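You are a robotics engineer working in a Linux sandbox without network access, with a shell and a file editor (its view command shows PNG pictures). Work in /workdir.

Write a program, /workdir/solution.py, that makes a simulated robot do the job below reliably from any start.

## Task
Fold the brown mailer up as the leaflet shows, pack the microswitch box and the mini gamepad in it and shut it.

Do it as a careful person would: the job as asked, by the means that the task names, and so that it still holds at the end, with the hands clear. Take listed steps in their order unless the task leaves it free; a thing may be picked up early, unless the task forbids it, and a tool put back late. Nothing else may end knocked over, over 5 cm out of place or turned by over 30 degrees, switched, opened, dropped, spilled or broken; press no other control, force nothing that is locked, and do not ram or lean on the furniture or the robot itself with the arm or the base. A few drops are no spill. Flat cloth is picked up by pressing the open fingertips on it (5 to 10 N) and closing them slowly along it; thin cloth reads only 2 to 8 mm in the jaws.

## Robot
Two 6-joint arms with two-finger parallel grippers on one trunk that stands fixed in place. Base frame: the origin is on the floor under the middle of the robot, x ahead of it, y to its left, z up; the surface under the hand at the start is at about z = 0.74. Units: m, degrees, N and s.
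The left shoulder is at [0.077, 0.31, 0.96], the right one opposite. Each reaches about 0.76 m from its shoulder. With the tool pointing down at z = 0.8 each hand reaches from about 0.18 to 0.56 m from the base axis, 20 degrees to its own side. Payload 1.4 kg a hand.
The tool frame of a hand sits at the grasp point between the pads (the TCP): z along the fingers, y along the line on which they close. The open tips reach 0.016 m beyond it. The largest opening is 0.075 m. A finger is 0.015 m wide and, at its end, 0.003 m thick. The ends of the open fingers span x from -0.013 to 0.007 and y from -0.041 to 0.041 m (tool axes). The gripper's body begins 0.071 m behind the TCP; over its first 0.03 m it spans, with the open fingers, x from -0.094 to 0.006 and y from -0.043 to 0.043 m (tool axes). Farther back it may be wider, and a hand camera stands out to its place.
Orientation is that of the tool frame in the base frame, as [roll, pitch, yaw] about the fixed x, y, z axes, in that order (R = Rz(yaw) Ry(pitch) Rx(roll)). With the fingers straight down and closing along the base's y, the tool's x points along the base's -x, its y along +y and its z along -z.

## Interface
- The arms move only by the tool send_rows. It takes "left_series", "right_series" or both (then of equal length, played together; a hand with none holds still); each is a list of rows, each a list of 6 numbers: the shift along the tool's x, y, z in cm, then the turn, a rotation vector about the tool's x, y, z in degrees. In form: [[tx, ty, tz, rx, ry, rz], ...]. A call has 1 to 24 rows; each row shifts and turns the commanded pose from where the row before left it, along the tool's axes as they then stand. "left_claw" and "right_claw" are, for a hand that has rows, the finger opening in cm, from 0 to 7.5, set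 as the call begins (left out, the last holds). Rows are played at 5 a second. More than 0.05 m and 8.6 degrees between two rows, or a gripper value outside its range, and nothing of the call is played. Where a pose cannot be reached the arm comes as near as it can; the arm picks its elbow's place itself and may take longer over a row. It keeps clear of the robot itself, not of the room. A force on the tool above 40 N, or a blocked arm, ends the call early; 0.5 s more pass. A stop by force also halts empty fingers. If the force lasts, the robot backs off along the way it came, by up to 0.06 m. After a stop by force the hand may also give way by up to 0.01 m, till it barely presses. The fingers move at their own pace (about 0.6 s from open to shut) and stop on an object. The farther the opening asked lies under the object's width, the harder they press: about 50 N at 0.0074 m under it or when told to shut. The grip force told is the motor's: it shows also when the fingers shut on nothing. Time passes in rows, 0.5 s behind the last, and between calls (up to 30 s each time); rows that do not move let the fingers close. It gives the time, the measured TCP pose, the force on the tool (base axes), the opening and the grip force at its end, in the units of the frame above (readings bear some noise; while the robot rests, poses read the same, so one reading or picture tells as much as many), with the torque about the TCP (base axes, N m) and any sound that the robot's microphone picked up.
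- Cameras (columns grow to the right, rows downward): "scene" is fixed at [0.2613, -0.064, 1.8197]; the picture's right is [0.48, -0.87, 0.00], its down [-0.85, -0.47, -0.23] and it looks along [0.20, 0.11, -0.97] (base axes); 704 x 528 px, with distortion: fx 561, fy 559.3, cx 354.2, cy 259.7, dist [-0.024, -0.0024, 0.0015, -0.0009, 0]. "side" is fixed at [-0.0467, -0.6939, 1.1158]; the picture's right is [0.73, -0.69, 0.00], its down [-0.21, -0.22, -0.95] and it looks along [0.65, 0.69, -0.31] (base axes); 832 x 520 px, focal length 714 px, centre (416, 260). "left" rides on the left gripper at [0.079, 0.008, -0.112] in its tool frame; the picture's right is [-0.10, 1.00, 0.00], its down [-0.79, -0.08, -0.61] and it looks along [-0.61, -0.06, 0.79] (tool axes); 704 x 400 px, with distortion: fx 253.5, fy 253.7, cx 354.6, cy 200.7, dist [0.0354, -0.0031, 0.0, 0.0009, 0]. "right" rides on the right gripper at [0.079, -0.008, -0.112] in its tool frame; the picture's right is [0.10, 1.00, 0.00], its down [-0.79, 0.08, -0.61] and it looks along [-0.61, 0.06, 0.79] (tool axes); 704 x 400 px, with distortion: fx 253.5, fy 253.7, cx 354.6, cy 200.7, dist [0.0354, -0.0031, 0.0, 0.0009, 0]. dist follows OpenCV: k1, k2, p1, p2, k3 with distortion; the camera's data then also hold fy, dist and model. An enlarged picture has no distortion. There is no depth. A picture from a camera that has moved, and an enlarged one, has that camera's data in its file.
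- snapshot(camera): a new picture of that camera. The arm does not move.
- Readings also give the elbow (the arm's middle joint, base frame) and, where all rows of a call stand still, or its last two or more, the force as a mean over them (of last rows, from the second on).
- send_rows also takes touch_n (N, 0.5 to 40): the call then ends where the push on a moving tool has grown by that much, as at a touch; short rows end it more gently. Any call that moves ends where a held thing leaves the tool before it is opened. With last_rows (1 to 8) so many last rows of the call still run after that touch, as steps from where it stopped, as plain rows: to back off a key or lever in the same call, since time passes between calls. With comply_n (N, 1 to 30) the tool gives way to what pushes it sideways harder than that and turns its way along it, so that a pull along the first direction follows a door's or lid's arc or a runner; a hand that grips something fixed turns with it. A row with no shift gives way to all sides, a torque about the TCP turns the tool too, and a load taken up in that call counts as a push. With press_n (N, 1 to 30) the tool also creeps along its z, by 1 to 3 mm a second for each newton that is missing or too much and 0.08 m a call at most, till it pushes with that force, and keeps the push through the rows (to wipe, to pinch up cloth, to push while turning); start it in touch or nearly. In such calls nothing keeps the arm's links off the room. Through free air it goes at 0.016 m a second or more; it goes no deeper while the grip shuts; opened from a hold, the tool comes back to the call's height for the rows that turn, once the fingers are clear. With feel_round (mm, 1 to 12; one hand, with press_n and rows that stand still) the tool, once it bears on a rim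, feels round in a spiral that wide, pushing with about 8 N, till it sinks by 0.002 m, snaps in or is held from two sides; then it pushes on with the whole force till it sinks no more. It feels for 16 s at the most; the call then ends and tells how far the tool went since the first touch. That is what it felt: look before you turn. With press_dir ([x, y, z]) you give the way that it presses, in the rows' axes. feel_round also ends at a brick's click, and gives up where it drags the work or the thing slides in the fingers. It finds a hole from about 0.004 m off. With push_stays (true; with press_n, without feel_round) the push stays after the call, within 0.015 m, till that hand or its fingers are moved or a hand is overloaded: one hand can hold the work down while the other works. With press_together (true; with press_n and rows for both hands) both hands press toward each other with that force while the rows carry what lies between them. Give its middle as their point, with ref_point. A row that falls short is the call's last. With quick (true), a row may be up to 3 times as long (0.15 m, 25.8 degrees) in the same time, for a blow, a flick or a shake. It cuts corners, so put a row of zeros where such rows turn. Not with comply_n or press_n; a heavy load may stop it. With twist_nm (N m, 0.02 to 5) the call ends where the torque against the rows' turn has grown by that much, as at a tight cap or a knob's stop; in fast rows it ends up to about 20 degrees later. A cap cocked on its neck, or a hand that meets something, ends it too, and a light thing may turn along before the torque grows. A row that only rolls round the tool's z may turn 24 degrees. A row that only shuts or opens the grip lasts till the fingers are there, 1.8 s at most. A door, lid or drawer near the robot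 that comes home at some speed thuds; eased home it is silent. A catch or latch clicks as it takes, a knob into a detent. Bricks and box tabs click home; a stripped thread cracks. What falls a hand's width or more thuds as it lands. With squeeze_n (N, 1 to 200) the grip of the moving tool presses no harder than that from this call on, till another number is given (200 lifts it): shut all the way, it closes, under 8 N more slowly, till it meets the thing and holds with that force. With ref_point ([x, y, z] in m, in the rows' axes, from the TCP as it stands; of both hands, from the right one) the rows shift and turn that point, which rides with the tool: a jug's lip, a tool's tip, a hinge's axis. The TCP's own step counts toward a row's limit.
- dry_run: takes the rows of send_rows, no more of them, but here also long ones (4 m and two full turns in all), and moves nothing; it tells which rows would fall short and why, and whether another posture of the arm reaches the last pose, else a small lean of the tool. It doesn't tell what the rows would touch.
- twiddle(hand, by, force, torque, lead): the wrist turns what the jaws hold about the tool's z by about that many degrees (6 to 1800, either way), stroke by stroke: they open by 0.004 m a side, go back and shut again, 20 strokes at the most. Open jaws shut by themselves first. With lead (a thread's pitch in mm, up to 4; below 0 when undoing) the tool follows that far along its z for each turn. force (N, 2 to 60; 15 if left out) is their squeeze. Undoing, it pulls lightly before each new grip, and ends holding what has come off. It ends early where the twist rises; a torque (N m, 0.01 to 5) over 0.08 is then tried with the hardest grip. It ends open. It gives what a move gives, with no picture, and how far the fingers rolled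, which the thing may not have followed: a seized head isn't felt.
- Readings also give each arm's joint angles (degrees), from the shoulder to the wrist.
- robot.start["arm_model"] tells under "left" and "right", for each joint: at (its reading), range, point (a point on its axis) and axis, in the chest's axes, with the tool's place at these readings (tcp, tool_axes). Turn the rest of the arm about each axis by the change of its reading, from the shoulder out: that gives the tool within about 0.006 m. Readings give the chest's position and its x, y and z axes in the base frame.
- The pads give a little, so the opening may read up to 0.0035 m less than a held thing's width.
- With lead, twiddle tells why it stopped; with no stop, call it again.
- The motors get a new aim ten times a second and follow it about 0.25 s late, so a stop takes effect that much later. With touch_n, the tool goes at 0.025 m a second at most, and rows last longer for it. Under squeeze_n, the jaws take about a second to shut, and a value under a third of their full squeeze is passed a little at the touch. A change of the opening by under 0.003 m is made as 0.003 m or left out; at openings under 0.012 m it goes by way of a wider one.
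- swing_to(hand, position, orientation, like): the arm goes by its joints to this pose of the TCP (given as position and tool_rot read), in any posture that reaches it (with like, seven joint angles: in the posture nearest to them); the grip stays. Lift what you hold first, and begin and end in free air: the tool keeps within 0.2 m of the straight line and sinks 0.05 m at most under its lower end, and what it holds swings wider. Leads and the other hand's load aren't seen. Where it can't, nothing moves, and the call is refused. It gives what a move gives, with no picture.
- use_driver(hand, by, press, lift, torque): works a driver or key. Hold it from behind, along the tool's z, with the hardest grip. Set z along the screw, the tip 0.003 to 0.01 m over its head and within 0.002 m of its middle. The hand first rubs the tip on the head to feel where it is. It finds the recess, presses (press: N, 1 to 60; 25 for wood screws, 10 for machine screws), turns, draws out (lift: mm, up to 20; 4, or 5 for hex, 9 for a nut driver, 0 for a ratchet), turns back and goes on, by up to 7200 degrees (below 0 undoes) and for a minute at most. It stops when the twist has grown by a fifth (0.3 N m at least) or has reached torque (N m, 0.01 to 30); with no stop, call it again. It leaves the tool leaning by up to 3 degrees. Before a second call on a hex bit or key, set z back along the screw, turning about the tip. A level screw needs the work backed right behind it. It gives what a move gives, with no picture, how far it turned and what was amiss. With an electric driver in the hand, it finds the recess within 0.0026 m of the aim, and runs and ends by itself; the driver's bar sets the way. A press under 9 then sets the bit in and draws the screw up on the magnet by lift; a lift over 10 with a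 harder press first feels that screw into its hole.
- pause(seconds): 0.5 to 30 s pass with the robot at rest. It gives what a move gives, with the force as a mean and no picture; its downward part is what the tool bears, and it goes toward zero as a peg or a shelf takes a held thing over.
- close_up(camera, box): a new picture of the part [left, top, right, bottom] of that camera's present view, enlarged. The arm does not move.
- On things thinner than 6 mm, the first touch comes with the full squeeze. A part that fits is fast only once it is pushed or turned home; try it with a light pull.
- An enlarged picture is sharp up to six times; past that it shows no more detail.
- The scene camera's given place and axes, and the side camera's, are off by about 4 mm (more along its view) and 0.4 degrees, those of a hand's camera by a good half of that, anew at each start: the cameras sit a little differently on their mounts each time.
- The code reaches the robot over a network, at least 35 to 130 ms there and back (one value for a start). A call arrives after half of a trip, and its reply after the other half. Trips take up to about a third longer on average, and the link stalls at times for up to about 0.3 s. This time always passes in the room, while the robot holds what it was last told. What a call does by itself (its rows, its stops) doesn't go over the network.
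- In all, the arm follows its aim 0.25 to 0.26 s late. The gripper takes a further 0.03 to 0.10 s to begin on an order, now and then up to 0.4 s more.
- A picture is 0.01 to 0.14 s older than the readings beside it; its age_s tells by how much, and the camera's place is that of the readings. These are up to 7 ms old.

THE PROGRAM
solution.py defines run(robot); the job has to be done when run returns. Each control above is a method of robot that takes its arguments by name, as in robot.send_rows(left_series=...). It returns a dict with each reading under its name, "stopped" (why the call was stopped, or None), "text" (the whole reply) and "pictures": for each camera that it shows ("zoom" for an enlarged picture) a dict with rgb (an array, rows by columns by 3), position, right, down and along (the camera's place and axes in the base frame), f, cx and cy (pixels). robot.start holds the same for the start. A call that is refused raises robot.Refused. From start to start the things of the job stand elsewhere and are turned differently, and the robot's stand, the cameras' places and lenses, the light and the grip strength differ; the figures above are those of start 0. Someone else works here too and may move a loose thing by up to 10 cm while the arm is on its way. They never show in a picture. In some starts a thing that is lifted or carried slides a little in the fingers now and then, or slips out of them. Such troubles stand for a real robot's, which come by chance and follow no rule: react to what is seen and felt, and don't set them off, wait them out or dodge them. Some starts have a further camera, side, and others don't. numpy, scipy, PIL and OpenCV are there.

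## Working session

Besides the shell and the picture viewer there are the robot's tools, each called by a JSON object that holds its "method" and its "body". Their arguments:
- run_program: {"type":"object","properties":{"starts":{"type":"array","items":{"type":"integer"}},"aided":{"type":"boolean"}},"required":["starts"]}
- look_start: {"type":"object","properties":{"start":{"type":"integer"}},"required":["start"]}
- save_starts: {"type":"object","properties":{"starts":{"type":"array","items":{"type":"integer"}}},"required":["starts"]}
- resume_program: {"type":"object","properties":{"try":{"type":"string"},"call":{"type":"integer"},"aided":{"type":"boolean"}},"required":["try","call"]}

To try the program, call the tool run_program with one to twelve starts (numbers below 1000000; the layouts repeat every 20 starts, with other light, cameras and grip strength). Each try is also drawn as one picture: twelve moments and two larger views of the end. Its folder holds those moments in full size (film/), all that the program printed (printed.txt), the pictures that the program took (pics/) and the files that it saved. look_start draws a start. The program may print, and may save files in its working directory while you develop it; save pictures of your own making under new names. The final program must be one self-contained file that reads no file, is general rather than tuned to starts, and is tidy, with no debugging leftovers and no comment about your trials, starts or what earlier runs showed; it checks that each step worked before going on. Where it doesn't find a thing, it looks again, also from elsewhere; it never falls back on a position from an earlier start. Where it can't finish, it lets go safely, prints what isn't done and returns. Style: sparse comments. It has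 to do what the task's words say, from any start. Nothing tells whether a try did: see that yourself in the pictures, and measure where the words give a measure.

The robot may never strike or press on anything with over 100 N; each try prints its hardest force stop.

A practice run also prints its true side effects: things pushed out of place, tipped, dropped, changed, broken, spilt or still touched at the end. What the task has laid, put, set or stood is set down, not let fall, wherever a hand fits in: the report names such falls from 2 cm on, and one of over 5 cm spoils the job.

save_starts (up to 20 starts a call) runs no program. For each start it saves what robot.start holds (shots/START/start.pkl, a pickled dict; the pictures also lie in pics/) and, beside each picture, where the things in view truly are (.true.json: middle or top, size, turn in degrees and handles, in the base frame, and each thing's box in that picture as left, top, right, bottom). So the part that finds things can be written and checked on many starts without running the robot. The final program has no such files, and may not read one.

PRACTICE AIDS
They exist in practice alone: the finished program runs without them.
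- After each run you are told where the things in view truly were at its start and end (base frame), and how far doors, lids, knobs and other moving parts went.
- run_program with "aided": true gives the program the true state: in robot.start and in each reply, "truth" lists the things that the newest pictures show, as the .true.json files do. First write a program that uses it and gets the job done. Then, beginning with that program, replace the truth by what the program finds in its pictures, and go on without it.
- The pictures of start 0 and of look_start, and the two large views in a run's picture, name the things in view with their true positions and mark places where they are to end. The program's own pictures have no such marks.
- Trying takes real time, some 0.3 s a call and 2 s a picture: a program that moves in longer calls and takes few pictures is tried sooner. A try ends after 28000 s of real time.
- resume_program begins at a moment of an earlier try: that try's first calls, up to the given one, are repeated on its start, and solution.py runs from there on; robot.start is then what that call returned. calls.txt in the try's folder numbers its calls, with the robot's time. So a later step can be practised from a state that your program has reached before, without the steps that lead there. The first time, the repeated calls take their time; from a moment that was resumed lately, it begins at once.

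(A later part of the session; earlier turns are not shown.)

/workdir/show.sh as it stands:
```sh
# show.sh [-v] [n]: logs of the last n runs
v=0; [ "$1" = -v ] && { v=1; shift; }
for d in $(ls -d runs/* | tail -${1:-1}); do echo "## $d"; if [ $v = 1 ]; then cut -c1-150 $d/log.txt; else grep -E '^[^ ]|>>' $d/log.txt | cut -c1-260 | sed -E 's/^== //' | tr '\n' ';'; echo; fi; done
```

```bash
cd /workdir; cat prog/3_vision.py prog/4_hands.py
```

```text
def edge_samples(gap=4):
    """For each panel, points along its rim and the outward direction there."""
    samples = {}
    for name, panel in PANELS.items():
        corners = panel.outline[::1 if cv2.contourArea(panel.outline, True) > 0 else -1].astype(float)
        rows = []
        for a, b in zip(corners, np.roll(corners, -1, 0)):
            n, (u, v) = int(np.linalg.norm(b - a) / gap), unit(b - a)
            rows += [(*(a + (k + .5) / n * (b - a)), 1.5, v, -u, 0) for k in range(n)]
        samples[name] = np.split(np.array(rows), 2, 1)
    return samples


EDGES = edge_samples()


def silhouette(cam, pose, angles):
    mask, frames = np.zeros(cam.size[::-1], 'u1'), fold(angles)
    for name, panel in PANELS.items():
        R, t = frames[name]
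        rim = np.linspace(panel.outline, np.roll(panel.outline, -1, 0), 4, False, axis=1).reshape(-1, 2)
        for z in (0, 1.5, 3):
            points = placed(pose, np.c_[rim, np.full(len(rim), z)] @ R.T + t)
            points = points[cam.depth(points) > 20]
            if len(points) > 2:
                cv2.fillPoly(mask, [(cam.project(points) * 16).astype('i4')], 1, shift=4)
    return mask


def sample(image, uv):
    uv = np.asarray(uv, 'f4')
    return cv2.remap(image, uv[..., 0].copy(), uv[..., 1].copy(), cv2.INTER_LINEAR, borderMode=cv2.BORDER_REPLICATE)


def flat_outline(cam, pose):
    """Points on the flat blank's outline: place, pixel and outward direction in the picture."""
    mask = silhouette(cam, pose, {}).astype('f4')
    flat, out = (np.concatenate(part) for part in zip(*EDGES.values()))

    def pixel(points):
        return cam.project(placed(pose, points))

    uv = pixel(flat)
    normal = unit(pixel(flat + np.cross([0, 0, .5], out)) - uv) @ [[0, -1], [1, 0]]
    normal *= np.sign(np.sum((pixel(flat + .5 * out) - uv) * normal, 1))[:, None]
    flat = flat + [0, 0, 1.5] * np.sign(np.sum((pixel(flat + [0, 0, 1]) - uv) * normal, 1))[:, None]
    uv, points = pixel(flat), placed(pose, flat)
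    ok = (cam.depth(points) > 30) & (uv > 4).all(1) & (uv < cam.size - 5).all(1)
    ok &= sample(mask, uv[:, None] + np.array([[2.5], [4], [6]]) * normal[:, None]).max(1) < .3
    return points[ok], uv[ok], normal[ok]


def brown_step(cam, uv, normal, reach):
    """How far along each normal the card gives way to a bright background, and where it does."""
    s = np.arange(-reach - 3, reach + 3.1, .5)
    line = uv[:, None] + s[:, None] * normal[:, None]
    c, light = sample(cam.brown, line), sample(cam.light, line)
    g = (c[:, :-12] + c[:, 2:-10] + c[:, 4:-8] - c[:, 8:-4] - c[:, 10:-2] - c[:, 12:]) / 3
    g = g * (light[:, 12:] > .5 * light[:, :-12]) * (c[:, :-12] > .08)
    k = np.clip((g * (1 - .3 * (s[6:-6] / reach) ** 2)).argmax(1), 1, g.shape[1] - 2)
    a, b, d = (g[np.arange(len(k)), k + i] for i in (-1, 0, 1))
    return s[6:-6][k] + .5 * np.clip(.5 * (a - d) / np.minimum(a - 2 * b + d, -1e-6), -1, 1), b > .06


def resect(cam, pose):
    """The camera's pose as the flat blank's outline tells it, or None."""
    x = np.zeros(6)
    for reach in (25, 20, 14, 10, 6, 4, 3, 3):
        points, uv, normal = flat_outline(cam.nudged(x), pose)
        if len(uv) < 100:
            return None
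        step, ok = brown_step(cam, uv, normal, reach)
        if ok.sum() < 60:
            return None

        def miss(x):
            across = np.sum((cam.nudged(x).project(points) - uv) * normal, 1) - step
            return np.r_[across[ok], x / np.repeat([10, 4], 3) * reach * .3]

        fit = least_squares(miss, x, loss='cauchy', f_scale=reach * .15)
        x = fit.x
    return cam.nudged(x) if ok.sum() > 100 and np.median(abs(fit.fun)) < .6 else None


def calibrate(rig, views, pose):
    """Fit the errors of both arms and the scene camera to views of the flat blank; returns the blank's pose."""
    Q, origin = about_z(pose[2]), placed(pose, ZERO)
    seen = [(view, (cam.position - origin) @ Q, Q.T @ cam.axes)
            for view, cam in ((view, resect(rig.corrected(view), pose)) for view in views) if cam]
    if any(sum(view.name == hand for view, _, _ in seen) < 3 for hand in HANDS):
        raise Failed('the hand cameras did not see the blank')
    spreads = {'left': Arm.SPREAD, 'right': Arm.SPREAD, 'scene': np.repeat([4, .4], 3)}

    def parts(u):
        shift, *errors = np.split(u, [3, 21, 39])
        return pose + shift * [10, 10, 1], {name: e * spread for e, (name, spread) in zip(errors, spreads.items())}

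    def miss(u):
        at, errors = parts(u)
        Q, out = about_z(at[2]), []
        for view, p, R in seen:
            cam = rig.corrected(view, errors[view.name])
            shift, spin = cam.position - placed(at, p), turn_of(cam.axes @ (Q @ R).T)
            if view.name in HANDS:
                out += [shift / .7, spin / .14]
            else:
                out += [(shift - np.cross(np.radians(spin), Q @ p)) / [.5, .5, 3], spin / [.5, .5, .1]]
        return np.concatenate(out + [u[3:]])

    fit = least_squares(miss, np.zeros(45), loss='soft_l1', f_scale=2)
    pose, errors = parts(fit.x)
    log('calib',len(seen),len(views),pose,np.round(fit.fun[:6*len(seen)].reshape(-1,6).std(0),2),[e[:6] for e in errors.values()])
    rig.scene_error = errors['scene']
    for hand in HANDS:
        rig.arms[hand].error = errors[hand]
    return pose
class Hands:
    """Both hands at work on the mailer, whose pose and hinge angles are kept up to date."""

    def __init__(self, robot):
        self.rig = Rig(robot)
        self.pose, self.angles = None, {}
        self.bias = dict.fromkeys(HANDS, ZERO)
        self.holder = self.hold = self.anchor = None
        self.carrying = None

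    def angle(self, name):
        return self.angles.get(name, 0)

    def command(self, hand, touch, pose=None):
        pose = self.pose if pose is None else pose
        Q = about_z(pose[2])
        point = placed(pose, touch.point + self.bias[hand])
        return self.rig.arms[hand].command(point, Q @ touch.R, Q @ touch.force, touch.at)

    def tip(self, hand, at=TIP):
        return (self.rig.tip(hand, at) - placed(self.pose, ZERO)) @ about_z(self.pose[2])

    def together(self, ways, step=8, **options):
        self.rig.move({h: [self.command(h, touch) for touch in way] for h, way in ways.items()}, step, **options)
        self.follow()

    def go(self, hand, *way, step=8, claw=None, trim=0):
        """Follow the touches. With `trim`, that share of the last miss is made up for in later moves."""
        self.together({hand: way}, step, claws=None if claw is None else {hand: claw})
        bias = self.bias[hand] + trim * (way[-1].point - self.tip(hand, way[-1].at))
        self.bias[hand] = bias * min(1, 22 / (np.linalg.norm(bias) + 1e-9))

    def fly(self, hand, *way, step=30, claw=None):
        self.bias[hand] = ZERO
        self.go(hand, *way, step=step, claw=claw)

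    def rest(self, *hands):
        """Hover beside the mailer, out of the scene camera's way, with the hand's camera on it."""
        square = [*self.pose[:2], SQUARE]
        self.bias.update(dict.fromkeys(hands, ZERO))
        self.rig.move({h: [self.command(h, Touch((SIDE[h] * 225, -50, 135), tool(SIDE[h] * 90, SIDE[h] * 90, 35)), square)]
                       for h in hands})

    def station(self, hands, x=300, y=360, z=960):
        self.rig.move({h: [self.rig.arms[h].command(np.array([x, -SIDE[h] * y, z]), DOWN)] for h in hands},
                      claws=dict.fromkeys(hands, 75))

    def press(self, hand, spot, R, force, high):
        """Pin the flat card to the table under a fingertip."""
        touch = Touch((*spot, 4), R)
        self.fly(hand, touch.beside(0, 0, high), touch.beside(0, 0, 8), claw=0)
        self.go(hand, touch.pushing(0, 0, -6), step=4)
        touch = Touch(self.tip(hand), R)
        self.together({hand: [touch.pushing(*force)]}, 5, swing=3)
        return touch

    def attach(self, hand, R):
        """From now on the mailer goes where this hand takes it."""
        self.holder, self.hold = hand, Touch(self.tip(hand), R)
        self.bias[hand] = ZERO
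        self.anchor = self.tip(hand, ZERO), self.pose[2] - bearing(self.rig.pose(hand)[1][:, 1])

    def follow(self):
        if self.holder:
            (p, R), (point, yaw) = self.rig.pose(self.holder), self.anchor
            yaw = wrap(yaw + bearing(R[:, 1]))
            self.pose = np.array([*(p - about_z(yaw) @ point)[:2], yaw])

    def bear_down(self, force, step=6):
        self.go(self.holder, self.hold.pushing(0, 0, -force), step=step)

    def let_go(self):
        hand, hold, self.holder = self.holder, self.hold, None
        self.go(hand, hold, step=12)
        self.rig.grip(hand, 30)
        self.fly(hand, hold.beside(0, -10, 55), hold.beside(SIDE[hand] * 110, -20, 85), step=20)
        self.rest(hand)

    def look(self, *hinges):
        """Measure the mailer's pose and these hinge angles."""
        centre = placed(self.pose, (0, 40, 40))
        cams = [self.rig.picture('scene', centre, 560)] + [self.rig.picture(h) for h in HANDS]
        self.pose, self.angles = measure(cams, self.pose, self.angles, hinges)
        if self.holder:
            self.attach(self.holder, self.hold.R)

    def back_off(self):
        """After a move that went wrong, take the hands that hold nothing straight up and aside."""
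        for hand in HANDS:
            if hand != self.holder:
                self.rig.aim[hand] = self.rig.reading(hand)
                self.rig.grip(hand, max(self.rig.width(hand), 12))
                here = Touch(self.tip(hand), about_z(self.pose[2]).T @ self.rig.pose(hand)[1])
                away = here.beside(*(-50 * here.R[:, 2]))
                self.fly(hand, away, away.beside(SIDE[hand] * 50, 0, 20), step=15)
                self.rest(hand)
```

```bash
cd /workdir; cat prog/5_job.py
```

```text
FRONT, REAR = np.array([0, -1, 0]), np.array([0, 1, 0])


def swing(x, R, at, angle, radius, inward=0, onward=0, z=0):
    """A touch on the base and front wall while they are tipped up about the back crease."""
    c, s = polar(angle)
    force = np.array([0, inward * c + onward * s, onward * c - inward * s])
    return Touch(np.array([x, BACK - radius * c, z + radius * s]), R, force, at)


class Job(Hands):
    def survey(self):
        """Find the flat blank, and calibrate arms and cameras on its outline."""
        rig = self.rig
        self.station(HANDS)
        self.pose = self.find_blank()
        views = [rig.raw_picture('scene', placed(self.pose, (0, 70, 0)), 520)]
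        x, y, _ = placed(self.pose, (0, 30, 0))
        for ahead, aside, z, heading, toward, lean in ((100, 230, 884, 30, 0, 0), (80, 190, 866, 10, 45, 30),
                                                       (160, 260, 847, 50, 90, 35), (220, 280, 885, 100, 90, 15),
                                                       (200, 180, 865, 130, 20, 20)):
            goals = {h: rig.arms[h].command(np.array([max(x, 340) / 2 + ahead, y - s * aside, z]),
                                            about_z(SQUARE) @ tool(s * heading, s * toward, lean))
                     for h, s in SIDE.items()}
            ways = {h: [goal] * 2 for h, goal in goals.items() if goal.margin > 2}
            if ways:
                rig.move(ways)
                views += [rig.raw_picture(h) for h in ways]
        self.pose = calibrate(rig, views, self.pose)
        self.station(HANDS)

    def drag(self, goal):
        """Slide the flat blank to `goal` under two pressing fingertips."""
        rig, start = self.rig, self.pose
        ahead = np.clip(330 - min(start[0], goal[0]), -20, 85)
        across = about_z(wrap(goal[2] - start[2]) / 2)
        spots = {h: across @ [s * 85, 0, 4] + [0, ahead, 0] for h, s in SIDE.items()}

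        def reach(hand, point, force=ZERO):
            return rig.arms[hand].command(point, about_z(SQUARE) @ tool(SIDE[hand] * 40, SIDE[hand] * 75, 22), force)

        rig.move({h: [reach(h, placed(start, spots[h] + [0, 0, z])) for z in (70, 12)] for h in HANDS},
                 claws=dict.fromkeys(HANDS, 0))
        rig.move({h: [reach(h, placed(start, spots[h]), (0, 0, -4))] for h in HANDS}, 4)
        spots = {h: self.tip(h) for h in HANDS}
        for share in (.5, 1, 1):
            ways = {}
            for h in HANDS:
                to = placed(start + share * (goal - start), spots[h])
                gap = (to - rig.tip(h)) * [1, 1, 0]
                ways[h] = [reach(h, to, 3 * gap / max(np.linalg.norm(gap), 8) - [0, 0, 4])]
            rig.move(ways, 8)
        for z, step in ((0, 6), (60, 30)):
            rig.move({h: [reach(h, rig.tip(h) + [0, 0, z])] for h in HANDS}, step)
        self.pose = goal
        self.rest(*HANDS)
        self.look()

    def lift_edge(self, push):
        """Take the front edge up by the friction of one finger pad, which leaves the back crease a little bent."""
        R = tool(90, 0, 11)
        at = jaw(R, 30, FRONT)
        edge = Touch((36, -120, 0), R, ZERO, at)
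        self.fly('right', edge.beside(0, -2, 40), edge.beside(0, 0, 10))
        self.go('right', edge.pushing(0, 0, -3), step=4)
        z = self.tip('right', at)[2]
        self.go('right', edge.beside(0, 12, z).pushing(0, 5, -2), step=4)
        radius = BACK - self.tip('right', at)[1]
        self.go('right', *[swing(36, R, at, a, radius, push, onward, z)
                           for a, onward in ((0, -1), (10, 1.5), (20, 2.2), (28, 2.2), (36, 2.2))])
        self.angles.update(base=32, front=6)
        self.look('base')
        lifted = self.angle('base') > 18
        if lifted:
            self.go('right', *[swing(36, R, at, a, radius, inward, onward, z)
                               for a, inward, onward in ((30, 5, 1), (20, 2, 0), (20, -3, 0))], step=15)
        self.angles.update(base=6 * lifted, front=0)
        return lifted

    def tip_base(self, push):
        """Pin the back wall, and tip the base up until it stays clear of the table."""
        self.fly('right', Touch((36, -105, 70), tool(90, 0, 11)), claw=30)
        pin = self.press('left', (-18, 100), tool(-90, -85, 38), (1, -2, -15), 66)
        if self.angle('base') > 4 or self.lift_edge(push):
            R, start = tool(90, 55, 30), self.angle('base')
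            at = jaw(R, 9, REAR, 0, 3)
            self.fly('right', swing(38, R, at, start + 16, 162).beside(0, -20, 0), claw=0)
            self.fly('right', swing(38, R, at, start, 162).beside(0, -10, 0), step=12)
            self.go('right', *[swing(38, R, at, a, 162, 4, min(2.2, (a - start) / 10))
                               for a in np.linspace(start, 75, 7)], step=12)
            self.go('right', *[swing(38, R, at, a, 162, 2, 1) for a in (65, 50, 40)],
                    swing(38, R, at, 35, 162).beside(0, -45, 0), step=15)
            self.angles['base'] = 29
        self.rest('right')
        self.go('left', pin.pushing(0, 0, -4), step=10)
        self.look('base')
        pin = Touch(self.tip('left'), pin.R)
        pull = min(0, self.crease_x - self.pose[0]) if self.angle('base') > 18 else 0
        if pull < -8:
            self.go('left', pin.beside(0, pull, 0).pushing(0, -3, -4))
            self.pose = self.pose + [pull, 0, 0]
            pin = Touch(self.tip('left'), pin.R)
        self.fly('left', pin, pin.beside(0, 0, 70), pin.beside(-150, -40, 130), step=20)
        self.rest('left')
        self.look('base')

    def crease_back(self):
        """Pin the lid and lay the base right over, so that the back crease comes to rest near square."""
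        R = tool(90, 60, 30)
        edge, face = jaw(R, 9, REAR, 0, 3), jaw(R, 4, REAR)
        self.fly('left', Touch((-150, 170, 130), tool(-90, -80, 38)))
        pin = self.press('left', (-40, 243), tool(-90, -80, 38), (0, -1, -12), 35)
        start = self.angle('base')
        self.fly('right', swing(45, R, edge, start, 162).beside(20, -20, 40), claw=0)
        self.go('right', swing(45, R, edge, start, 162).beside(0, -10, 0),
                *[swing(45, R, edge, a, 162, 3, a / 35) for a in (40, 50, 65, 80) if a > start], step=12)
        self.go('right', *[swing(45, R, face, a, r, 0, force) for a, r, force in
                           ((92, 146, 2.4), (105, 140, 2.4), (115, 122, 2.9), (124, 100, 3.5), (132, 88, 4))], step=12)
        self.go('right', *[swing(45, R, face, a, 88, -2, force) for a, force in ((138, 5), (143, 7))])
        self.rig.wait(8)
        clear = swing(45, R, face, 65, 150)
        self.go('right', *[swing(45, R, face, a, r, 0, force) for a, r, force in
                           ((135, 88, 4), (122, 105, 2), (110, 130, 1), (95, 146, .5), (80, 146, 0))],
                clear, clear.beside(60, -25, 20), step=15)
        self.fly('left', pin, pin.beside(0, 0, 30), pin.beside(-150, -70, 150), pin.beside(-200, -220, 170), step=20)
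        self.rest(*HANDS)
        self.angles.update(base=82, lid=11)
        self.look('base', 'lid')

    def stand_walls(self):
        """Pinch the front wall and bring the base down: the front wall folds up and the back wall rises."""
        start, R = self.angle('base'), tool(-90, -90, 36)

        def grasp(radius, angle, beyond=0):
            Q = about_x(90 - angle)
            return Touch(swing(-40, R, TIP, angle, radius, z=1.5).point + Q @ [0, 0, beyond], Q @ R)

        def lowered(angle):
            Q = about_x((90 - start) * angle / start)
            return Touch(grasp(103, angle).point + Q @ [0, 0, 24], Q @ R, np.array([0, 0, -6]))

        self.fly('left', grasp(205, start).beside(-110, -10, 0), grasp(205, start), grasp(175, start), claw=45)
        self.fly('left', grasp(127, start), step=20)
        self.pinch('left')
        self.go('left', *[lowered(a) for a in np.linspace(start, 0, 9)[1:]], step=10)
        self.angles.update(base=0, front=89, back=start - 11)
        self.attach('left', R)
        self.bear_down(13)
        self.look('back', 'lid')

    def pinch(self, hand):
        self.rig.grip(hand, 0, squeeze_n=200)
        if not .8 < self.rig.width(hand) < 7:
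            raise Failed(f'the {hand} hand missed the card')

    def slide(self, goal):
        """Slide the held mailer along the table."""
        start, touch = self.pose, self.hold.pushing(0, 0, -2)
        way = [self.command(self.holder, touch, start + u * (np.array(goal) - start)) for u in (0, .25, .5, .75, 1, 1)]
        self.rig.move({self.holder: way}, 15, 4)
        self.follow()

    def hold_front(self, hand):
        """Take the mailer by its front wall, then free the other hand."""
        s = SIDE[hand]
        touch = Touch((s * 40, -50, 34), tool(s * 90, s * 90, 36))
        self.fly(hand, touch.beside(s * 50, 0, 56), touch.beside(s * 20, 0, 36), touch, claw=35)
        self.pinch(hand)
        self.go(hand, Touch(self.tip(hand), touch.R).pushing(0, 0, -13), step=6)
        if self.holder:
            self.let_go()
        self.attach(hand, touch.R)
        self.look()

    def fold_flap(self, hand, name, touch, top, approach, leave):
        """Push an ear or a wing round well past square, as the card springs about half way back."""
        s, start = SIDE[hand], self.angle(name)
        first = touch(start, 0)
        normal = fold({**self.angles, name: start})[name][0][:, 2]
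        first = first.beside(*(-11 * normal))
        self.fly(hand, *[first.beside(s * x, y, z) for x, y, z in approach], first, claw=0)
        for angles in np.array_split(np.linspace(start, top, 9), 4):
            self.go(hand, *[touch(a, 1) for a in angles], trim=.3)
        self.fly(hand, *[touch(a, 0) for a in np.linspace(top - 20, .38 * top, 5)], step=15)
        self.fly(hand, *[touch(.38 * top, 0).beside(s * x, y, z) for x, y, z in leave])
        self.rest(hand)
        self.angles[name] = .54 * top
        self.look(name)

    def fold_back_ear(self, hand):
        s, name = SIDE[hand], f'{hand} back ear'
        table = ((0, -30, 60, 58, 40), (45, -30, 60, 58, 36), (90, -15, 40, 52, 33), (125, 0, 15, 50, 33), (160, 0, 0, 50, 33))

        def touch(angle, share):
            heading, toward, lean, radius = blend(table, angle)
            back = np.interp(angle, (0, 20), (self.angle('back'), 88))
            return contact(name, {'back': back, name: angle}, (s * (EAR_X + radius), BACK + 22),
                           tool(s * heading, s * toward, lean), 45 * share)

        self.fold_flap(hand, name, touch, 156, ((45, 0, 70), (35, 0, 5)), ((30, 0, 20), (60, -30, 70)))

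    def fold_front_ear(self, hand):
        s, name = SIDE[hand], f'{hand} front ear'

        def touch(angle, share):
            return contact(name, {'front': 90, name: angle}, (s * (EAR_X + 36), -BACK - 28),
                           tool(s * 90, s * 90, 40), 45 * share)

        self.fold_flap(hand, name, touch, 156, ((20, 0, 70),), ((30, -10, 10), (80, 0, 40)))

    def draw_back_up(self, hand):
        """Pinch a back ear and draw it down, which stands the back wall square."""
        s, name = SIDE[hand], f'{hand} back ear'
        ear = min(self.angle(name), 80)

        def touch(back):
            point = on(name, {'back': back, name: ear}, (s * (EAR_X + 28), BACK + 22))
            return Touch(point, about_x(back - 90) @ about_z(s * (90 - ear)) @ tool(0, 0, 44))

        first = touch(self.angle('back'))
        self.fly(hand, first.beside(*(-85 * first.R[:, 2])), first.beside(*(-45 * first.R[:, 2])), claw=32)
        self.fly(hand, first, step=15)
        self.pinch(hand)
        self.go(hand, *[touch(a).pushing(0, -force / 3, -force)
                        for a, force in zip(np.linspace(self.angle('back'), 90, 4), (2, 8, 12, 14))], step=6)
        self.angles['back'] = 90
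        return touch(90)

    def leave_ear(self, hand, touch):
        self.go(hand, touch, step=12)
        self.rig.grip(hand, 25)
        self.fly(hand, touch.beside(*(-50 * touch.R[:, 2])), touch.beside(SIDE[hand] * 60, -50, 70), step=20)

    def roll(self, hand):
        """Raise a side wall, roll it over the ears, squeeze it and push its tab home."""
        s, holder = SIDE[hand], self.holder
        outer, top, inner = (f'{hand} {name}' for name in ('outer', 'top', 'inner'))

        def leaning(aside, ahead):
            return turn([0, s * aside, 0]) @ tool(0, 0, ahead)

        def touch(raised, rolled, reach, aside, ahead, width, force, y=-12):
            t = contact(inner, {outer: raised, top: rolled / 2, inner: rolled / 2}, (s * (INNER_X + reach), y),
                        leaning(aside, ahead), 1, width, np.array([-s, 0, 0]))
            return t.pushing(*force * unit(t.force))

        low = Touch((s * 235, -30, 8), leaning(48, 0))
        self.fly(hand, low.beside(0, 0, 52), low, claw=0)
        self.go(holder, self.hold.pushing(0, 0, -4), self.hold.beside(0, 0, 26), step=10)
        self.go(hand, low.beside(-s * 35, 0, -2))
        self.go(hand, *[touch(a, 0, 44, 48, 0, 0, 1.5, -30) for a in (8, 16)])
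        self.go(holder, self.hold.pushing(0, 0, -4), self.hold.pushing(0, 0, -16), step=10)
        self.go(hand, *[touch(a, 0, 44, 48, a / 3, 0, 1.8, a / 4 - 30) for a in (25, 35, 45, 60)], step=10)
        self.go(hand, touch(68, 0, 28, 42, 24, 0, 2), touch(72, 0, 15, 35, 28, 0, 2), step=10)
        self.rig.grip(hand, 45)
        for stage in (((88, 8, 30, 33, 3), (90, 25, 34, 30, 4), (90, 45, 36, 25, 4)),
                      ((90, 70, 38, 22, 5), (90, 90, 38, 20, 5)), ((90, 105, 38, 15, 5), (90, 120, 38, 10, 5))):
            self.go(hand, *[touch(*row[:4], 30, 45, row[4]) for row in stage])
        wall = Touch((s * 85, -12, 22), leaning(0, 30))
        self.go(hand, *[wall.beside(-s * 17, 0, z).pushing(0, 0, -2) for z in (13, 0)])
        self.go(hand, *[wall.beside(-s * 10, 0, 0)] * 2, claw=30)
        self.go(hand, *[wall] * 3, step=4, claw=4)
        self.angles.update({outer: 90, top: 60, inner: 120, f'{hand} front ear': 90, f'{hand} back ear': 90})
        return wall

    def seat(self, hand, wall):
        """Push a rolled wall down until its tab clicks home."""
        clicks = self.rig.clicks
        self.go(hand, wall.beside(0, 0, -3).pushing(0, 0, -18))
        self.go(hand, *[wall.beside(0, 0, -3).pushing(0, 0, -22)] * 2, claw=8)
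        self.go(hand, wall.beside(0, 0, -3).pushing(0, 0, -27))
        self.go(hand, wall, step=12)
        return self.rig.clicks > clicks

    def leave_wall(self, hand, wall):
        outer, top, inner = (f'{hand} {name}' for name in ('outer', 'top', 'inner'))
        self.go(hand, wall, wall, claw=30)
        self.fly(hand, wall.beside(0, -3, 58), wall.beside(SIDE[hand] * 95, 2, 78), step=20)
        self.rest(hand)
        self.angles.update({top: 85, inner: 95})
        self.look(outer, 'back', 'lid')

    def first_side(self):
        wall = self.roll('left')
        self.go('left', wall.pushing(0, 0, -8))
        self.let_go()
        self.look('back', 'front', 'right back ear')
        ear = self.draw_back_up('right')
        clicked = self.seat('left', wall)
        self.leave_ear('right', ear)
        self.rest('right')
        self.leave_wall('left', wall)
        return clicked

    def second_side(self):
        self.hold_front('left')
        wall = self.roll('right')
        clicked = self.seat('right', wall)
        self.leave_wall('right', wall)
        return clicked

    def pick(self, thing, hand):
        rig, arm = self.rig, self.rig.arms[hand]
        x, y, yaw = self.find(thing)
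        R = max((about_z(yaw + k) @ DOWN for k in (0, 180)), key=lambda R: arm.command(np.array([x, y, 840]), R).margin)

        def at(z):
            return arm.command(np.array([x, y, TABLE + z]), R)

        rig.move({hand: [at(110), at(40)]}, claws={hand: 75})
        rig.move({hand: [at(4)] * 2}, 12)
        height = rig.tip(hand)[2] - TABLE
        rig.grip(hand, 0, squeeze_n=20)
        rig.grip(hand, 0)
        if abs(rig.width(hand) - thing.size[1]) > 5:
            raise Failed(f'the {thing.name} was missed')
        self.carrying = hand
        return at, height

    def put_aside(self, thing, hand, spot):
        rig = self.rig
        at, height = self.pick(thing, hand)
        rig.move({hand: [at(18)]}, 8)
        R = rig.pose(hand)[1]
        way = [rig.arms[hand].command(np.array([*spot, TABLE + z]), R) for z in (18, height - 1, 110)]
        rig.move({hand: way[:1]}, 20)
        rig.move({hand: way[1:2]}, 6)
        rig.grip(hand, 75, squeeze_n=200)
        self.carrying = None
        rig.move({hand: way[2:]})

    def pack(self, thing, hand, floor):
        """Turn the tray toward this hand, and set the thing down in its middle on what lies `floor` high."""
        rig, s = self.rig, SIDE[hand]
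        if not self.holder:
            self.hold_front(hand)
        self.slide((self.tray_x, 0, SQUARE - s * 28))
        self.let_go()
        at, height = self.pick(thing, hand)
        rig.move({hand: [at(max(z for z in (80, 100, 130, 160, 180) if at(z).margin > 2))]}, 20)
        self.look()
        spot = Touch((s * 4, 1, floor + height), tool(s * 90, 0, 4))
        over = Touch((s * 4, -1, 72), spot.R)
        self.fly(hand, over.beside(s * 220, -8, 108), over.beside(s * 120, -18, 103), over.beside(s * 30, -18, 38),
                 over.beside(0, -1, 8))
        self.go(hand, over, step=12, trim=.7)
        self.go(hand, spot.beside(0, 0, 14), step=10)
        self.go(hand, spot.beside(0, 0, 3), spot.pushing(0, 0, -2), step=5)
        self.go(hand, spot, spot, claw=thing.size[1] + 7)
        self.carrying = None
        self.go(hand, spot.beside(0, 0, 25), over.beside(0, -2, 13), step=12)
        self.fly(hand, over.beside(s * 40, -18, 28), over.beside(s * 130, -28, 28))
        rig.grip(hand, 35, squeeze_n=200)
        self.rest(hand)
        self.look()

    def fold_wing(self, hand):
        s, name = SIDE[hand], f'{hand} wing'
        table = ((0, -30, 60, 58), (45, -30, 60, 58), (90, -15, 40, 52), (125, 0, 20, 55), (160, 0, 20, 60))

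        def touch(angle, share):
            heading, toward, lean = blend(table, angle)
            return contact(name, {'back': 90, name: angle}, (s * (WING_X + 36), 170),
                           tool(s * heading, s * toward, lean), 55 * share)

        self.fold_flap(hand, name, touch, 178, ((70, -30, 20), (35, 2, 5)), ((30, 0, 10), (60, -50, 10)))

    def lower_lid(self):
        """Lead the lid down by its tuck until the wings are inside; it springs back to a slope."""
        start, R = self.angle('lid'), tool(90, 90, 25)

        def held(lid, force=0, spot=(25, 236)):
            return Touch(on('tuck', {'back': 90, 'lid': lid}, spot), about_x(lid) @ R).pushing(0, 0, -force)

        def under_jaw(lid, width):
            Q = about_x(48) @ R
            return Touch(on('tuck', {'back': 90, 'lid': lid}, (25, 236), 0), Q, np.array([0, 0, -2]), jaw(Q, width, REAR))

        first = held(start)
        self.fly('right', first.beside(120, -30, 10), first.beside(70, -5, 45), held(start, 0, (45, 280)), claw=36)
        self.fly('right', first, step=15)
        self.pinch('right')
        self.go('right', *[held(lid, 3) for lid in np.linspace(start, 48, 7)])
        for lid, width in ((50, 12), (54, 22), (60, 32)):
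            self.go('right', *[under_jaw(lid, width)] * 2, step=12, claw=width)
        self.go('right', under_jaw(70, 32), under_jaw(82, 32))
        self.go('right', under_jaw(66, 32), under_jaw(50, 32), step=12)
        clear = under_jaw(50, 32).beside(*(-48 * under_jaw(50, 32).R[:, 2]))
        self.fly('right', clear, clear.beside(80, 0, 10), step=15)
        self.rest('right')
        self.angles['lid'] = 50
        self.look('lid')

    def backstop(self, force=0):
        touch = contact('back', {'back': 90}, (0, BACK + 40), about_x(14) @ tool(-90, -90, 42))
        return touch._replace(point=touch.point * [0, 1, 1]).pushing(0, -force, -.7 * force)

    def against_backstop(self, touch, rows, step=8):
        """The right hand works on the tuck; each row ends with the force with which the left holds against it."""
        self.together({'right': [touch(*row[:-1]) for row in rows], 'left': [self.backstop(row[-1]) for row in rows]}, step)

    def set_backstop(self):
        stop = self.backstop()
        self.fly('left', stop.beside(-120, 0, 90), stop.beside(0, 12, 45), stop.beside(0, 10, 0), claw=0)
        self.go('left', stop, step=5)

    def clear_backstop(self):
        stop = self.backstop()
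        self.fly('left', stop, stop.beside(0, 10, 0), stop.beside(-40, 10, 40), stop.beside(-140, 0, 90), step=20)
        self.rest('left')

    @staticmethod
    def tuck_face(lid, tuck, moment=0, reach=42):
        R = about_x(np.interp(lid + tuck, (90, 170), (20, 35))) @ tool(90, 90, 38)
        return contact('tuck', {'back': 90, 'lid': lid, 'tuck': tuck}, (-3, LID_END + reach), R, moment)

    @staticmethod
    def tuck_edge(lid, tuck, lean=0, force=0):
        point, R = on('tuck', {'back': 90, 'lid': lid, 'tuck': tuck}, (0, TUCK_END)), about_x(lean) @ tool(90, 90, 38)
        return Touch(point, R, force * unit([0, BACK, 62] - point), jaw(R, 12.5, REAR, -9, -6))

    def bend_tuck(self):
        """Start the tuck's crease over the edge of the front wall."""
        first = self.tuck_face(self.angle('lid') - 4, self.angle('tuck'))
        self.set_backstop()
        self.fly('right', first.beside(60, -20, 30), first.beside(0, 0, 8), claw=0)
        self.against_backstop(self.tuck_face, ((60, 0, 30, 0), (75, 0, 50, 0), (87, 3, 60, 0)), 12)
        self.against_backstop(self.tuck_face, ((86, 20, 250, 1), (86, 40, 300, 3), (86, 50, 300, 4)))
        self.against_backstop(self.tuck_face, ((80, 35, 0, 1), (65, 28, 0, 0), (52, 24, 0, 0)), 12)
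        self.fly('right', self.tuck_face(52, 24).beside(0, -30, 8))
        self.rest('right')
        self.clear_backstop()
        self.angles.update(lid=54, tuck=23)
        self.look('lid', 'tuck')

    def crease_tuck(self):
        """Push the tuck's free edge toward the lid's hinge, which folds it without shutting the lid."""
        lid, tuck = self.angle('lid'), self.angle('tuck')
        first = self.tuck_edge(lid, tuck)
        self.set_backstop()
        self.fly('right', first.beside(60, -25, 20), first.beside(0, -15, 0), claw=0)
        rows = [(lid, tuck + 4, -3, 2, 1.5)] + [row for row in (
            (52, 35, -3, 8, 5.5), (50, 48, -3, 10, 7), (48, 62, 0, 8, 5.5), (46, 80, 0, 7, 5),
            (44, 100, 5, 6, 4), (42, 120, 10, 6, 4)) if row[1] > tuck + 6]
        self.against_backstop(self.tuck_edge, rows)
        self.against_backstop(self.tuck_edge, ((46, 95, 5, 2, 1.5), (50, 62, 5, 0, 0)))
        self.fly('right', self.tuck_edge(50, 62, 5).beside(0, -14, 0), self.tuck_edge(50, 62, 5).beside(60, -25, 20))
        self.rest('right')
        self.clear_backstop()
        self.angles.update(lid=49, tuck=56)
        self.look('lid', 'tuck')

    def shut(self):
        """Lead the tuck in behind the front wall and press the lid home."""
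        lid, tuck = self.angle('lid'), self.angle('tuck')
        first = self.tuck_face(lid, tuck, 0, 38)
        self.set_backstop()
        self.fly('right', first.beside(60, -25, 20), first.beside(0, -20, 6), claw=0)
        self.fly('right', first.beside(0, -6, 3), step=15)
        self.against_backstop(self.tuck_face, ((52, 70, 60, 0), (52, 85, 120, 2), (52, 100, 180, 3), (52, 118, 240, 4)))
        self.against_backstop(self.tuck_face, ((58, 117, 200, 4), (64, 114, 150, 3)))
        last = self.tuck_face(64, 114)
        self.together({'right': [last.beside(0, -15, 8), last.beside(10, -15, 60)], 'left': [self.backstop()]}, 15)

        def on_lid(lid, force=0):
            touch = contact('lid', {'back': 90, 'lid': lid}, (15, 195), about_x(20) @ tool(90, 90, 38))
            return Touch(touch.point, touch.R).pushing(0, 0, -force)

        self.fly('right', on_lid(58).beside(0, 0, 8))
        self.go('right', on_lid(66, 3), on_lid(74, 3), on_lid(82, 3), on_lid(90, 6), on_lid(90, 12), step=6)
        self.rig.wait(3)
        self.fly('right', on_lid(90), on_lid(90).beside(20, 0, 60), on_lid(90).beside(140, 0, 90), step=15)
        self.rest('right')
        self.clear_backstop()
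        self.angles.update(lid=90, tuck=90)
        self.look('lid', 'tuck')
```

```bash
cd /workdir; cat prog/dev.py prog/aided.py; tail -c 300 solution.py | cut -c1-100; ls runs | tail -5
```

```text
import pickle,base64,traceback,sys
np.set_printoptions(precision=1, suppress=True, linewidth=200)
LOG=open('log.txt','w')
def log(*a): print(*a,file=LOG,flush=True)
def short(n):
    n=n[13:].replace('lid wing','wing').replace('wall top','top').replace(' wall','').replace(' flap','')
    return n
def abbr(n): return ''.join(w[0] for w in n.split()).upper() if ' ' in n else n
class Spy:
    def __init__(s,robot,n): s.r=robot; s.start=robot.start; s.n=n; s.Refused=robot.Refused; s.T={}; s.said={}; s.note(robot.start)
    def note(s,r):
        s.fresh={t['name']:t for t in r.get('truth',[])}; s.T.update(s.fresh)
        x=[l for l in r['text'].split('\n') if not l.startswith(('t:','left_','right_','chest','left joints allow','right joints allow','stops so far'))]
        if not r.get('pictures') and x: log('   >>',' / '.join(x)[:300])
    def __getattr__(s,k):
        def call(**a):
            r=getattr(s.r,k)(**a); s.n+=1; s.note(r); return r
        return call
    def angles(s):
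        a={short(n):t['now'] for n,t in s.T.items() if 'now' in t}; m=s.T.get('brown mailer')
        if m and m['tilt']>2 and a.get('front',0)<60: a['base']=m['tilt']; a['back']=a.get('back',0)-m['tilt']
        else: a['base']=0
        return a
    def pose(s):
        m=s.T['brown mailer']; yaw=m['yaw']; c=1e3*np.array(m['centre'][:2])
        if m['tilt']>2:
            b=s.T['brown mailer back wall']; yaw=bearing(b['axis']) if 'brown mailer back wall' in s.fresh else yaw
            return np.array([*(c-polar(yaw+90)*51.5*(1-np.cos(np.radians(m['tilt'])))),yaw])
        P=[(t['pivot'],PANELS[short(n)].pivot) for n,t in s.fresh.items() if 'now' in t and PANELS[short(n)].parent in('base',None)]
        if len(P)>=3:
            a=np.array([complex(*p[0][:2]) for p in P]); b=np.array([complex(*p[1][:2]) for p in P]); y=np.degrees(np.angle(np.sum((a-a.mean())*np.conj(b-b.mean()))))
            yaw=np.clip(y,yaw-.5,yaw+.5)
        return np.array([*c,yaw])
    def show(s,full=False):
        if 'brown mailer' not in s.T: return ''
        a={k:round(v) for k,v in s.angles().items()}; d={k:v for k,v in a.items() if abs(v-s.said.get(k,0))>=2 or full and v}; s.said.update(d); p=s.pose()
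        t=' |%.0f %.0f %.0f'%tuple(p) if full or np.abs(p-s.said.get('p',0)).max()>2.5 else ''
        if t: s.said['p']=p
        return ' '.join('%s=%d'%(abbr(k),v) for k,v in sorted(d.items()))+t
def save(job,tag):
    rig=job.rig
    st=dict(T=rig.robot.T,n=rig.robot.n,aim={h:tuple(a) for h,a in rig.aim.items()},err={h:rig.arms[h].error for h in HANDS},scene_error=rig.scene_error,scene=dict(rig.scene.__dict__,rgb=0,brown=0,light=0),
            job={k:(tuple(v) if isinstance(v,Touch) else v) for k,v in job.__dict__.items() if k!='rig'})
    pickle.dump(st,open(f'ck_{rig.robot.n}.pkl','wb')); log('==',rig.robot.n,tag,'t%.0f'%rig.last['t'],rig.robot.show())
def begin(robot):
    st=pickle.loads(base64.b64decode(STATE)) if STATE else None
    spy=Spy(robot,st['n'] if st else 0)
    if st: spy.start=dict(spy.start,pictures={'scene':dict(rgb=np.zeros((4,4,3),'u1'),position=ZERO,right=ZERO,down=ZERO,along=ZERO,f=1,cx=0,cy=0)})
    job=Job(spy); rig=job.rig
    if st:
        spy.T={**st['T'],**spy.T}; rig.aim={h:Command(*a) for h,a in st['aim'].items()}; rig.scene_error=st['scene_error']; job.__dict__.update(st['job']); rig.scene.__dict__.update(st['scene'])
        if job.hold: job.hold=Touch(*job.hold)
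        for h in HANDS: rig.arms[h].error=st['err'][h]
    return job
_together=Hands.together
def together(self,ways,*a,**k):
    _together(self,ways,*a,**k); f=sys._getframe(1)
    while f.f_code.co_name in('go','fly','against_backstop','bear_down'): f=f.f_back
    out=[]
    for h,w in ways.items():
        e=w[-1].point-self.tip(h,w[-1].at)
        out.append('%s(%d %d %d)e(%d %d %d)F(%d %d %d)w%.0f'%(h[0],*np.round(w[-1].point),*np.round(e),*np.round(-about_z(self.pose[2]).T@self.rig.last[h+'_ft_force']),self.rig.width(h)))
    log(' ',f.f_code.co_name,*out,self.rig.robot.show())
Hands.together=together
def record(job,cams,tag,**more):
    spy=job.rig.robot; D=[dict(c.__dict__,brown=0,light=0,rgb=cv2.imencode('.jpg',c.rgb,[1,97])[1]) for c in cams]
    pickle.dump(dict(cams=D,tag=tag,prior=(job.pose,dict(job.angles)),true=(spy.pose() if spy.T else None,spy.angles()),T=spy.T,shift=getattr(job,'shift',0),holder=job.holder,**more),open(f'look_{spy.n:03d}.pkl','wb'))
def see(job,cam='side',p=(0,0,60),size=400):
    c=job.side; u=c.project(placed(job.pose,p)); h=np.array([1.6,1])*size*c.focal[0]/c.depth(placed(job.pose,p))/3.2
    job.rig.robot.close_up(camera='side',box=[int(v) for v in (*np.maximum(u-h,0),*np.minimum(u+h,c.size))])
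Thing=namedtuple('Thing','name size')
SWITCH,PAD=Thing('microswitch box',(84,52,17)),Thing('mini gamepad',(110,48,17))
def look(self,*hinges):
    spy=self.rig.robot; cams=[self.rig.picture('scene',placed(self.pose,(0,40,40)),560)]+[self.rig.picture(h) for h in HANDS]
    record(self,cams,sys._getframe(1).f_code.co_name,hinges=hinges)
    self.pose=spy.pose()+self.shift; self.angles.update({h:spy.angles().get(h,0) for h in hinges})
    if self.holder: self.attach(self.holder,self.hold.R)
Hands.look=look
Job.find_blank=lambda s:(record(s,[s.rig.picture('scene')],'blank'),s.rig.robot.pose())[1]
def find(self,thing):
    record(self,[self.rig.picture('scene')],'find',thing=thing.name); t=self.rig.robot.T[thing.name]
    return (*(1e3*np.array(t['centre'][:2])+self.shift[:2]),t['yaw'])
Job.find=find
def steps(job):
    def survey(): job.survey(); job.shift=job.pose-job.rig.robot.pose(); log('shift',job.shift)
    def place():
        spy=job.rig.robot; edge=1e3*spy.T['mailer leaflet']['centre'][0]-592 if 'mailer leaflet' in spy.T else 250; log('edge',edge)
        job.crease_x=max(345,edge+65); job.tray_x=400; goal=np.array([max(335,edge+137),0,-90.])
        for thing,h in ((SWITCH,'right'),(PAD,'left')):
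            x,y,_=job.find(thing)
            if abs(y)<310: job.put_aside(thing,h,(min(x,430),np.sign(y)*340)); job.station([h])
        for _ in range(3):
            if np.all(abs(job.pose-goal)<(8,15,4)): break
            job.drag(goal)
    def t1():
        for push in (7,9,6):
            job.tip_base(push)
            if job.angle('base')>18: return
        raise Failed('t1')
    def shift(): job.slide((420,0,-90)); job.bear_down(13); job.look('back','lid')
    def check(ok):
        if not ok: raise Failed('no click')
    def swing_back(): job.hold_front('left'); job.slide((400,0,-90)); job.bear_down(10); job.look()
    return [('survey',survey),('place',place),('t1',t1),('t2',job.crease_back),('t3',job.stand_walls),('shift',shift),
      ('RBE',lambda:job.fold_back_ear('right')),('RFE',lambda:job.fold_front_ear('right')),('swap',lambda:job.hold_front('right')),
      ('LBE',lambda:job.fold_back_ear('left')),('LFE',lambda:job.fold_front_ear('left')),('rollL',lambda:check(job.first_side())),('rollR',lambda:check(job.second_side())),
      ('packR',lambda:job.pack(SWITCH,'right',3)),('packL',lambda:job.pack(PAD,'left',20)),('square',swing_back),
      ('RW',lambda:job.fold_wing('right')),('frontR',lambda:job.hold_front('right')),('LW',lambda:job.fold_wing('left')),('free',lambda:(job.let_go(),job.look('lid'))),
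      ('lid',job.lower_lid),('bend',job.bend_tuck),('crease',job.crease_tuck),('shut',job.shut)]
def run(robot):
    job=begin(robot)
    if not STATE and 'side' in robot.start['pictures']: job.side=dict(Camera('side',robot.start['pictures']['side']).__dict__,rgb=0,brown=0,light=0)
    S=steps(job)
    try:
        for k in range(getattr(job,'k',0),len(S)):
            S[k][1](); job.k=k+1; save(job,S[k][0])
            if S[k][0]==UNTIL: break
    except Exception: log('ERR',repr(sys.exc_info()[1]),[(f.name,f.lineno) for f in traceback.extract_tb(sys.exc_info()[2])][1:])
    log('end',job.rig.robot.show(True))
MoAAAAAAAAAAAAAAAAAAAAAAAAAAAAAAAAAAAAAAAAAAAAAAAAAAAAAJR0lGKMBHNpemWUaPNo9ksAhZRo+IeUUpQoSwFLAoWUam
056_start7
057_start7
058_start7
059_start7
060_start7
```

{"method": "resume_program", "body": {"try": "060_start7", "call": 145, "aided": true}}

```text
start 7: the program ran to its end; ended at 419 s after 40 calls; force stops 0; side effects: mailer front is still touched; mailer left side is still touched; mailer left inner is still touched; picture: runs/061_start7/film.png
truly, at the start (base frame, m): brown mailer middle [0.412, -0.028, 0.741], turned -83.0 degrees; microswitch box middle [0.514, -0.332, 0.748], turned -22.0 degrees; brown mailer inside top [0.416, -0.027, 0.743], turned -83.0 degrees; mini gamepad middle [0.439, 0.347, 0.748], turned -146.0 degrees; brown mailer right front ear middle [0.347, -0.145, 0.741], turned to -0.0 degrees (shut 90.0, open 0.0); brown mailer front wall middle [0.332, -0.038, 0.741], turned to 0.0 degrees (shut 90.0, open 0.0); brown mailer right outer wall middle [0.428, -0.145, 0.741], turned to -0.0 degrees (shut 90.0, open 0.0); brown mailer right wall top middle [0.432, -0.177, 0.741], turned to -0.0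 degrees (shut 90.0, open 0.0); brown mailer right inner wall middle [0.436, -0.209, 0.741], turned to -0.0 degrees (shut 90.0, open 0.0); brown mailer left front ear middle [0.32, 0.069, 0.741], turned to -0.0 degrees (shut 90.0, open 0.0); brown mailer right back ear middle [0.505, -0.124, 0.741], turned to 0.0 degrees (shut 90.0, open 0.0); brown mailer back wall middle [0.493, -0.017, 0.741], turned to -0.0 degrees (shut 90.0, open 0.0); brown mailer left outer wall middle [0.397, 0.089, 0.741], turned to -0.0 degrees (shut 90.0, open 0.0); brown mailer left wall top middle [0.393, 0.122, 0.741], turned to -0.0 degrees (shut 90.0, open 0.0); brown mailer left back ear middle [0.477, 0.089, 0.741], turned to 0.0 degrees (shut 90.0, open 0.0); brown mailer right lid wing middle [0.584, -0.105, 0.741], turned to 0.0 degrees (shut 90.0, open 0.0)
truly, at the end (base frame, m): brown mailer middle [0.318, 0.241, 0.805], turned 168.0 degrees; microswitch box middle [0.514, -0.332, 0.748], turned -22.0 degrees; brown mailer inside top [0.317, 0.237, 0.804], turned 168.0 degrees; mini gamepad middle [0.439, 0.347, 0.748], turned -146.0 degrees; brown mailer left front ear middle [0.376, 0.243, 0.886], turned to 89.1 degrees (shut 90.0, open 0.0); brown mailer left outer wall middle [0.383, 0.21, 0.865], turned to 89.0 degrees (shut 90.0, open 0.0); brown mailer left inner wall middle [0.361, 0.21, 0.865], turned to 105.9 degrees (shut 90.0, open 0.0); brown mailer left wall top middle [0.366, 0.197, 0.889], turned to 42.2 degrees (shut 90.0, open 0.0); brown mailer left back ear middle [0.379, 0.171, 0.847], turned to 89.0 degrees (shut 90.0, open 0.0); brown mailer front wall middle [0.303, 0.282, 0.856], turned to 71.6 degrees (shut 90.0, open 0.0); brown mailer back wall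 middle [0.308, 0.173, 0.794], turned to 64.2 degrees (shut 90.0, open 0.0); brown mailer left lid wing middle [0.363, 0.091, 0.874], turned to 0.2 degrees (shut 90.0, open 0.0); brown mailer lid middle [0.276, 0.111, 0.832], turned to -0.4 degrees (shut 90.0, open 0.0); brown mailer right front ear middle [0.222, 0.278, 0.812], turned to 78.3 degrees (shut 90.0, open 0.0); brown mailer right back ear middle [0.224, 0.205, 0.772], turned to 75.9 degrees (shut 90.0, open 0.0); brown mailer right outer wall middle [0.213, 0.264, 0.755], turned to 0.8 degrees (shut 90.0, open 0.0)
truly, parts that move: brown mailer right front ear turns from 90 (shut) to 0 (open) degrees: -0 at the start, -0 to 153.4 on the way, 78.3 at the end; brown mailer front wall turns from 90 (shut) to 0 (open) degrees: 0 at the start, -2.6 to 89.7 on the way, 71.6 at the end; brown mailer right outer wall turns from 90 (shut) to 0 (open) degrees: -0 at the start, -0.4 to 1.6 on the way, 0.8 at the end; brown mailer right wall top turns from 90 (shut) to 0 (open) degrees: -0 at the start, -0 to -0 on the way, -0 at the end; brown mailer right inner wall turns from 90 (shut) to 0 (open) degrees: -0 at the start, -0 to -0 on the way, -0 at the end; brown mailer left front ear turns from 90 (shut) to 0 (open) degrees: -0 at the start, -0 to 153 on the way, 89.1 at the end; brown mailer right back ear turns from 90 (shut) to 0 (open) degrees: 0 at the start, -4.9 to 148.8 on the way, 75.9 at the end; brown mailer back wall turns from 90 (shut) to 0 (open) degrees: -0 at the start, -0 to 139.1 on the way, 64.2 at the end
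```

```bash
cd /workdir; sh show.sh -v
```

```text
## runs/061_start7
  roll l(-235 -30 8)e(-1 0 1)F(-2 4 -4)w0 back=66 front=89 LBE=74 LFE=78 RBE=76 RFE=79 |423 -2 -90
  roll r(38 -52 63)e(0 0 2)F(0 0 1)w2 front=75 |422 1 -91
  roll l(-200 -30 6)e(1 2 4)F(5 -6 4)w0 
  roll l(-209 -7 35)e(3 -1 2)F(3 -3 1)w0 LI=2 LO=5 LT=2
  roll r(38 -52 37)e(0 0 0)F(-1 2 -15)w2 front=89 LI=4 LO=8 LT=5 |426 -1 -91
  roll l(-144 -21 95)e(-5 2 0)F(1 -2 3)w0 LFE=86 LI=7 LO=53 LT=11
  roll l(-127 -39 117)e(-3 -2 -2)F(1 -2 0)w0 LBE=80 LFE=88 LI=4 LO=70 LT=8
  roll l(-61 -17 94)e(3 4 6)F(5 3 -2)w45 LBE=91 LFE=90 LI=13 LO=90 LT=32
  roll l(-44 -17 67)e(9 4 8)F(1 2 -4)w45 LBE=95 LI=44 LT=63
  roll l(-47 -17 45)e(11 3 6)F(1 3 -4)w45 LBE=92 LI=77
  roll l(-68 -12 22)e(-2 2 1)F(2 3 -5)w45 LBE=88 LI=79 LO=88
  roll l(-75 -12 22)e(0 1 3)F(0 0 0)w30 LI=109 LT=48
  roll l(-85 -12 22)e(-1 1 3)F(-1 -1 1)w10 LBE=90 LI=124 LO=90 LT=54
  first_side l(-85 -12 22)e(-3 0 3)F(4 4 -8)w9 
  let_go r(38 -52 37)e(-2 0 1)F(-2 0 1)w2 
  let_go r(148 -72 122)e(1 1 1)F(2 0 3)w30 
  draw_back_up r(99 22 75)e(0 3 0)F(-1 5 0)w32 
  draw_back_up r(91 36 33)e(1 3 -1)F(-2 2 -1)w32 
  draw_back_up r(91 24 23)e(5 -13 -13)F(-1 -6 -11)w2 LT=56 RBE=79 |423 -2 -92
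  seat l(-85 -12 19)e(-5 2 1)F(-1 0 -20)w9 LI=122
  seat l(-85 -12 19)e(-4 4 2)F(1 0 -21)w9 
  seat l(-85 -12 19)e(-3 3 2)F(-1 1 -23)w9 
  seat l(-85 -12 22)e(-2 4 5)F(2 4 0)w9 
  leave_ear r(91 24 23)e(2 -10 -12)F(-3 0 -3)w2 
  leave_ear r(151 -26 94)e(1 -2 -1)F(3 -4 0)w25 RBE=76
  leave_wall l(-85 -12 22)e(-5 1 1)F(-1 1 0)w30 front=76 LI=116 LT=40 |424 5 -93
  leave_wall l(-180 -10 100)e(-1 2 4)F(-1 -2 2)w30 LI=111 LT=42 RO=2 |407 109 -98
ERR Failed('no click') [('<lambda>', 1190), ('check', 1186)]
end back=64 front=72 LBE=89 LFE=89 LI=106 LO=89 LT=42 RBE=76 RFE=78 RO=1 |321 253 168
```

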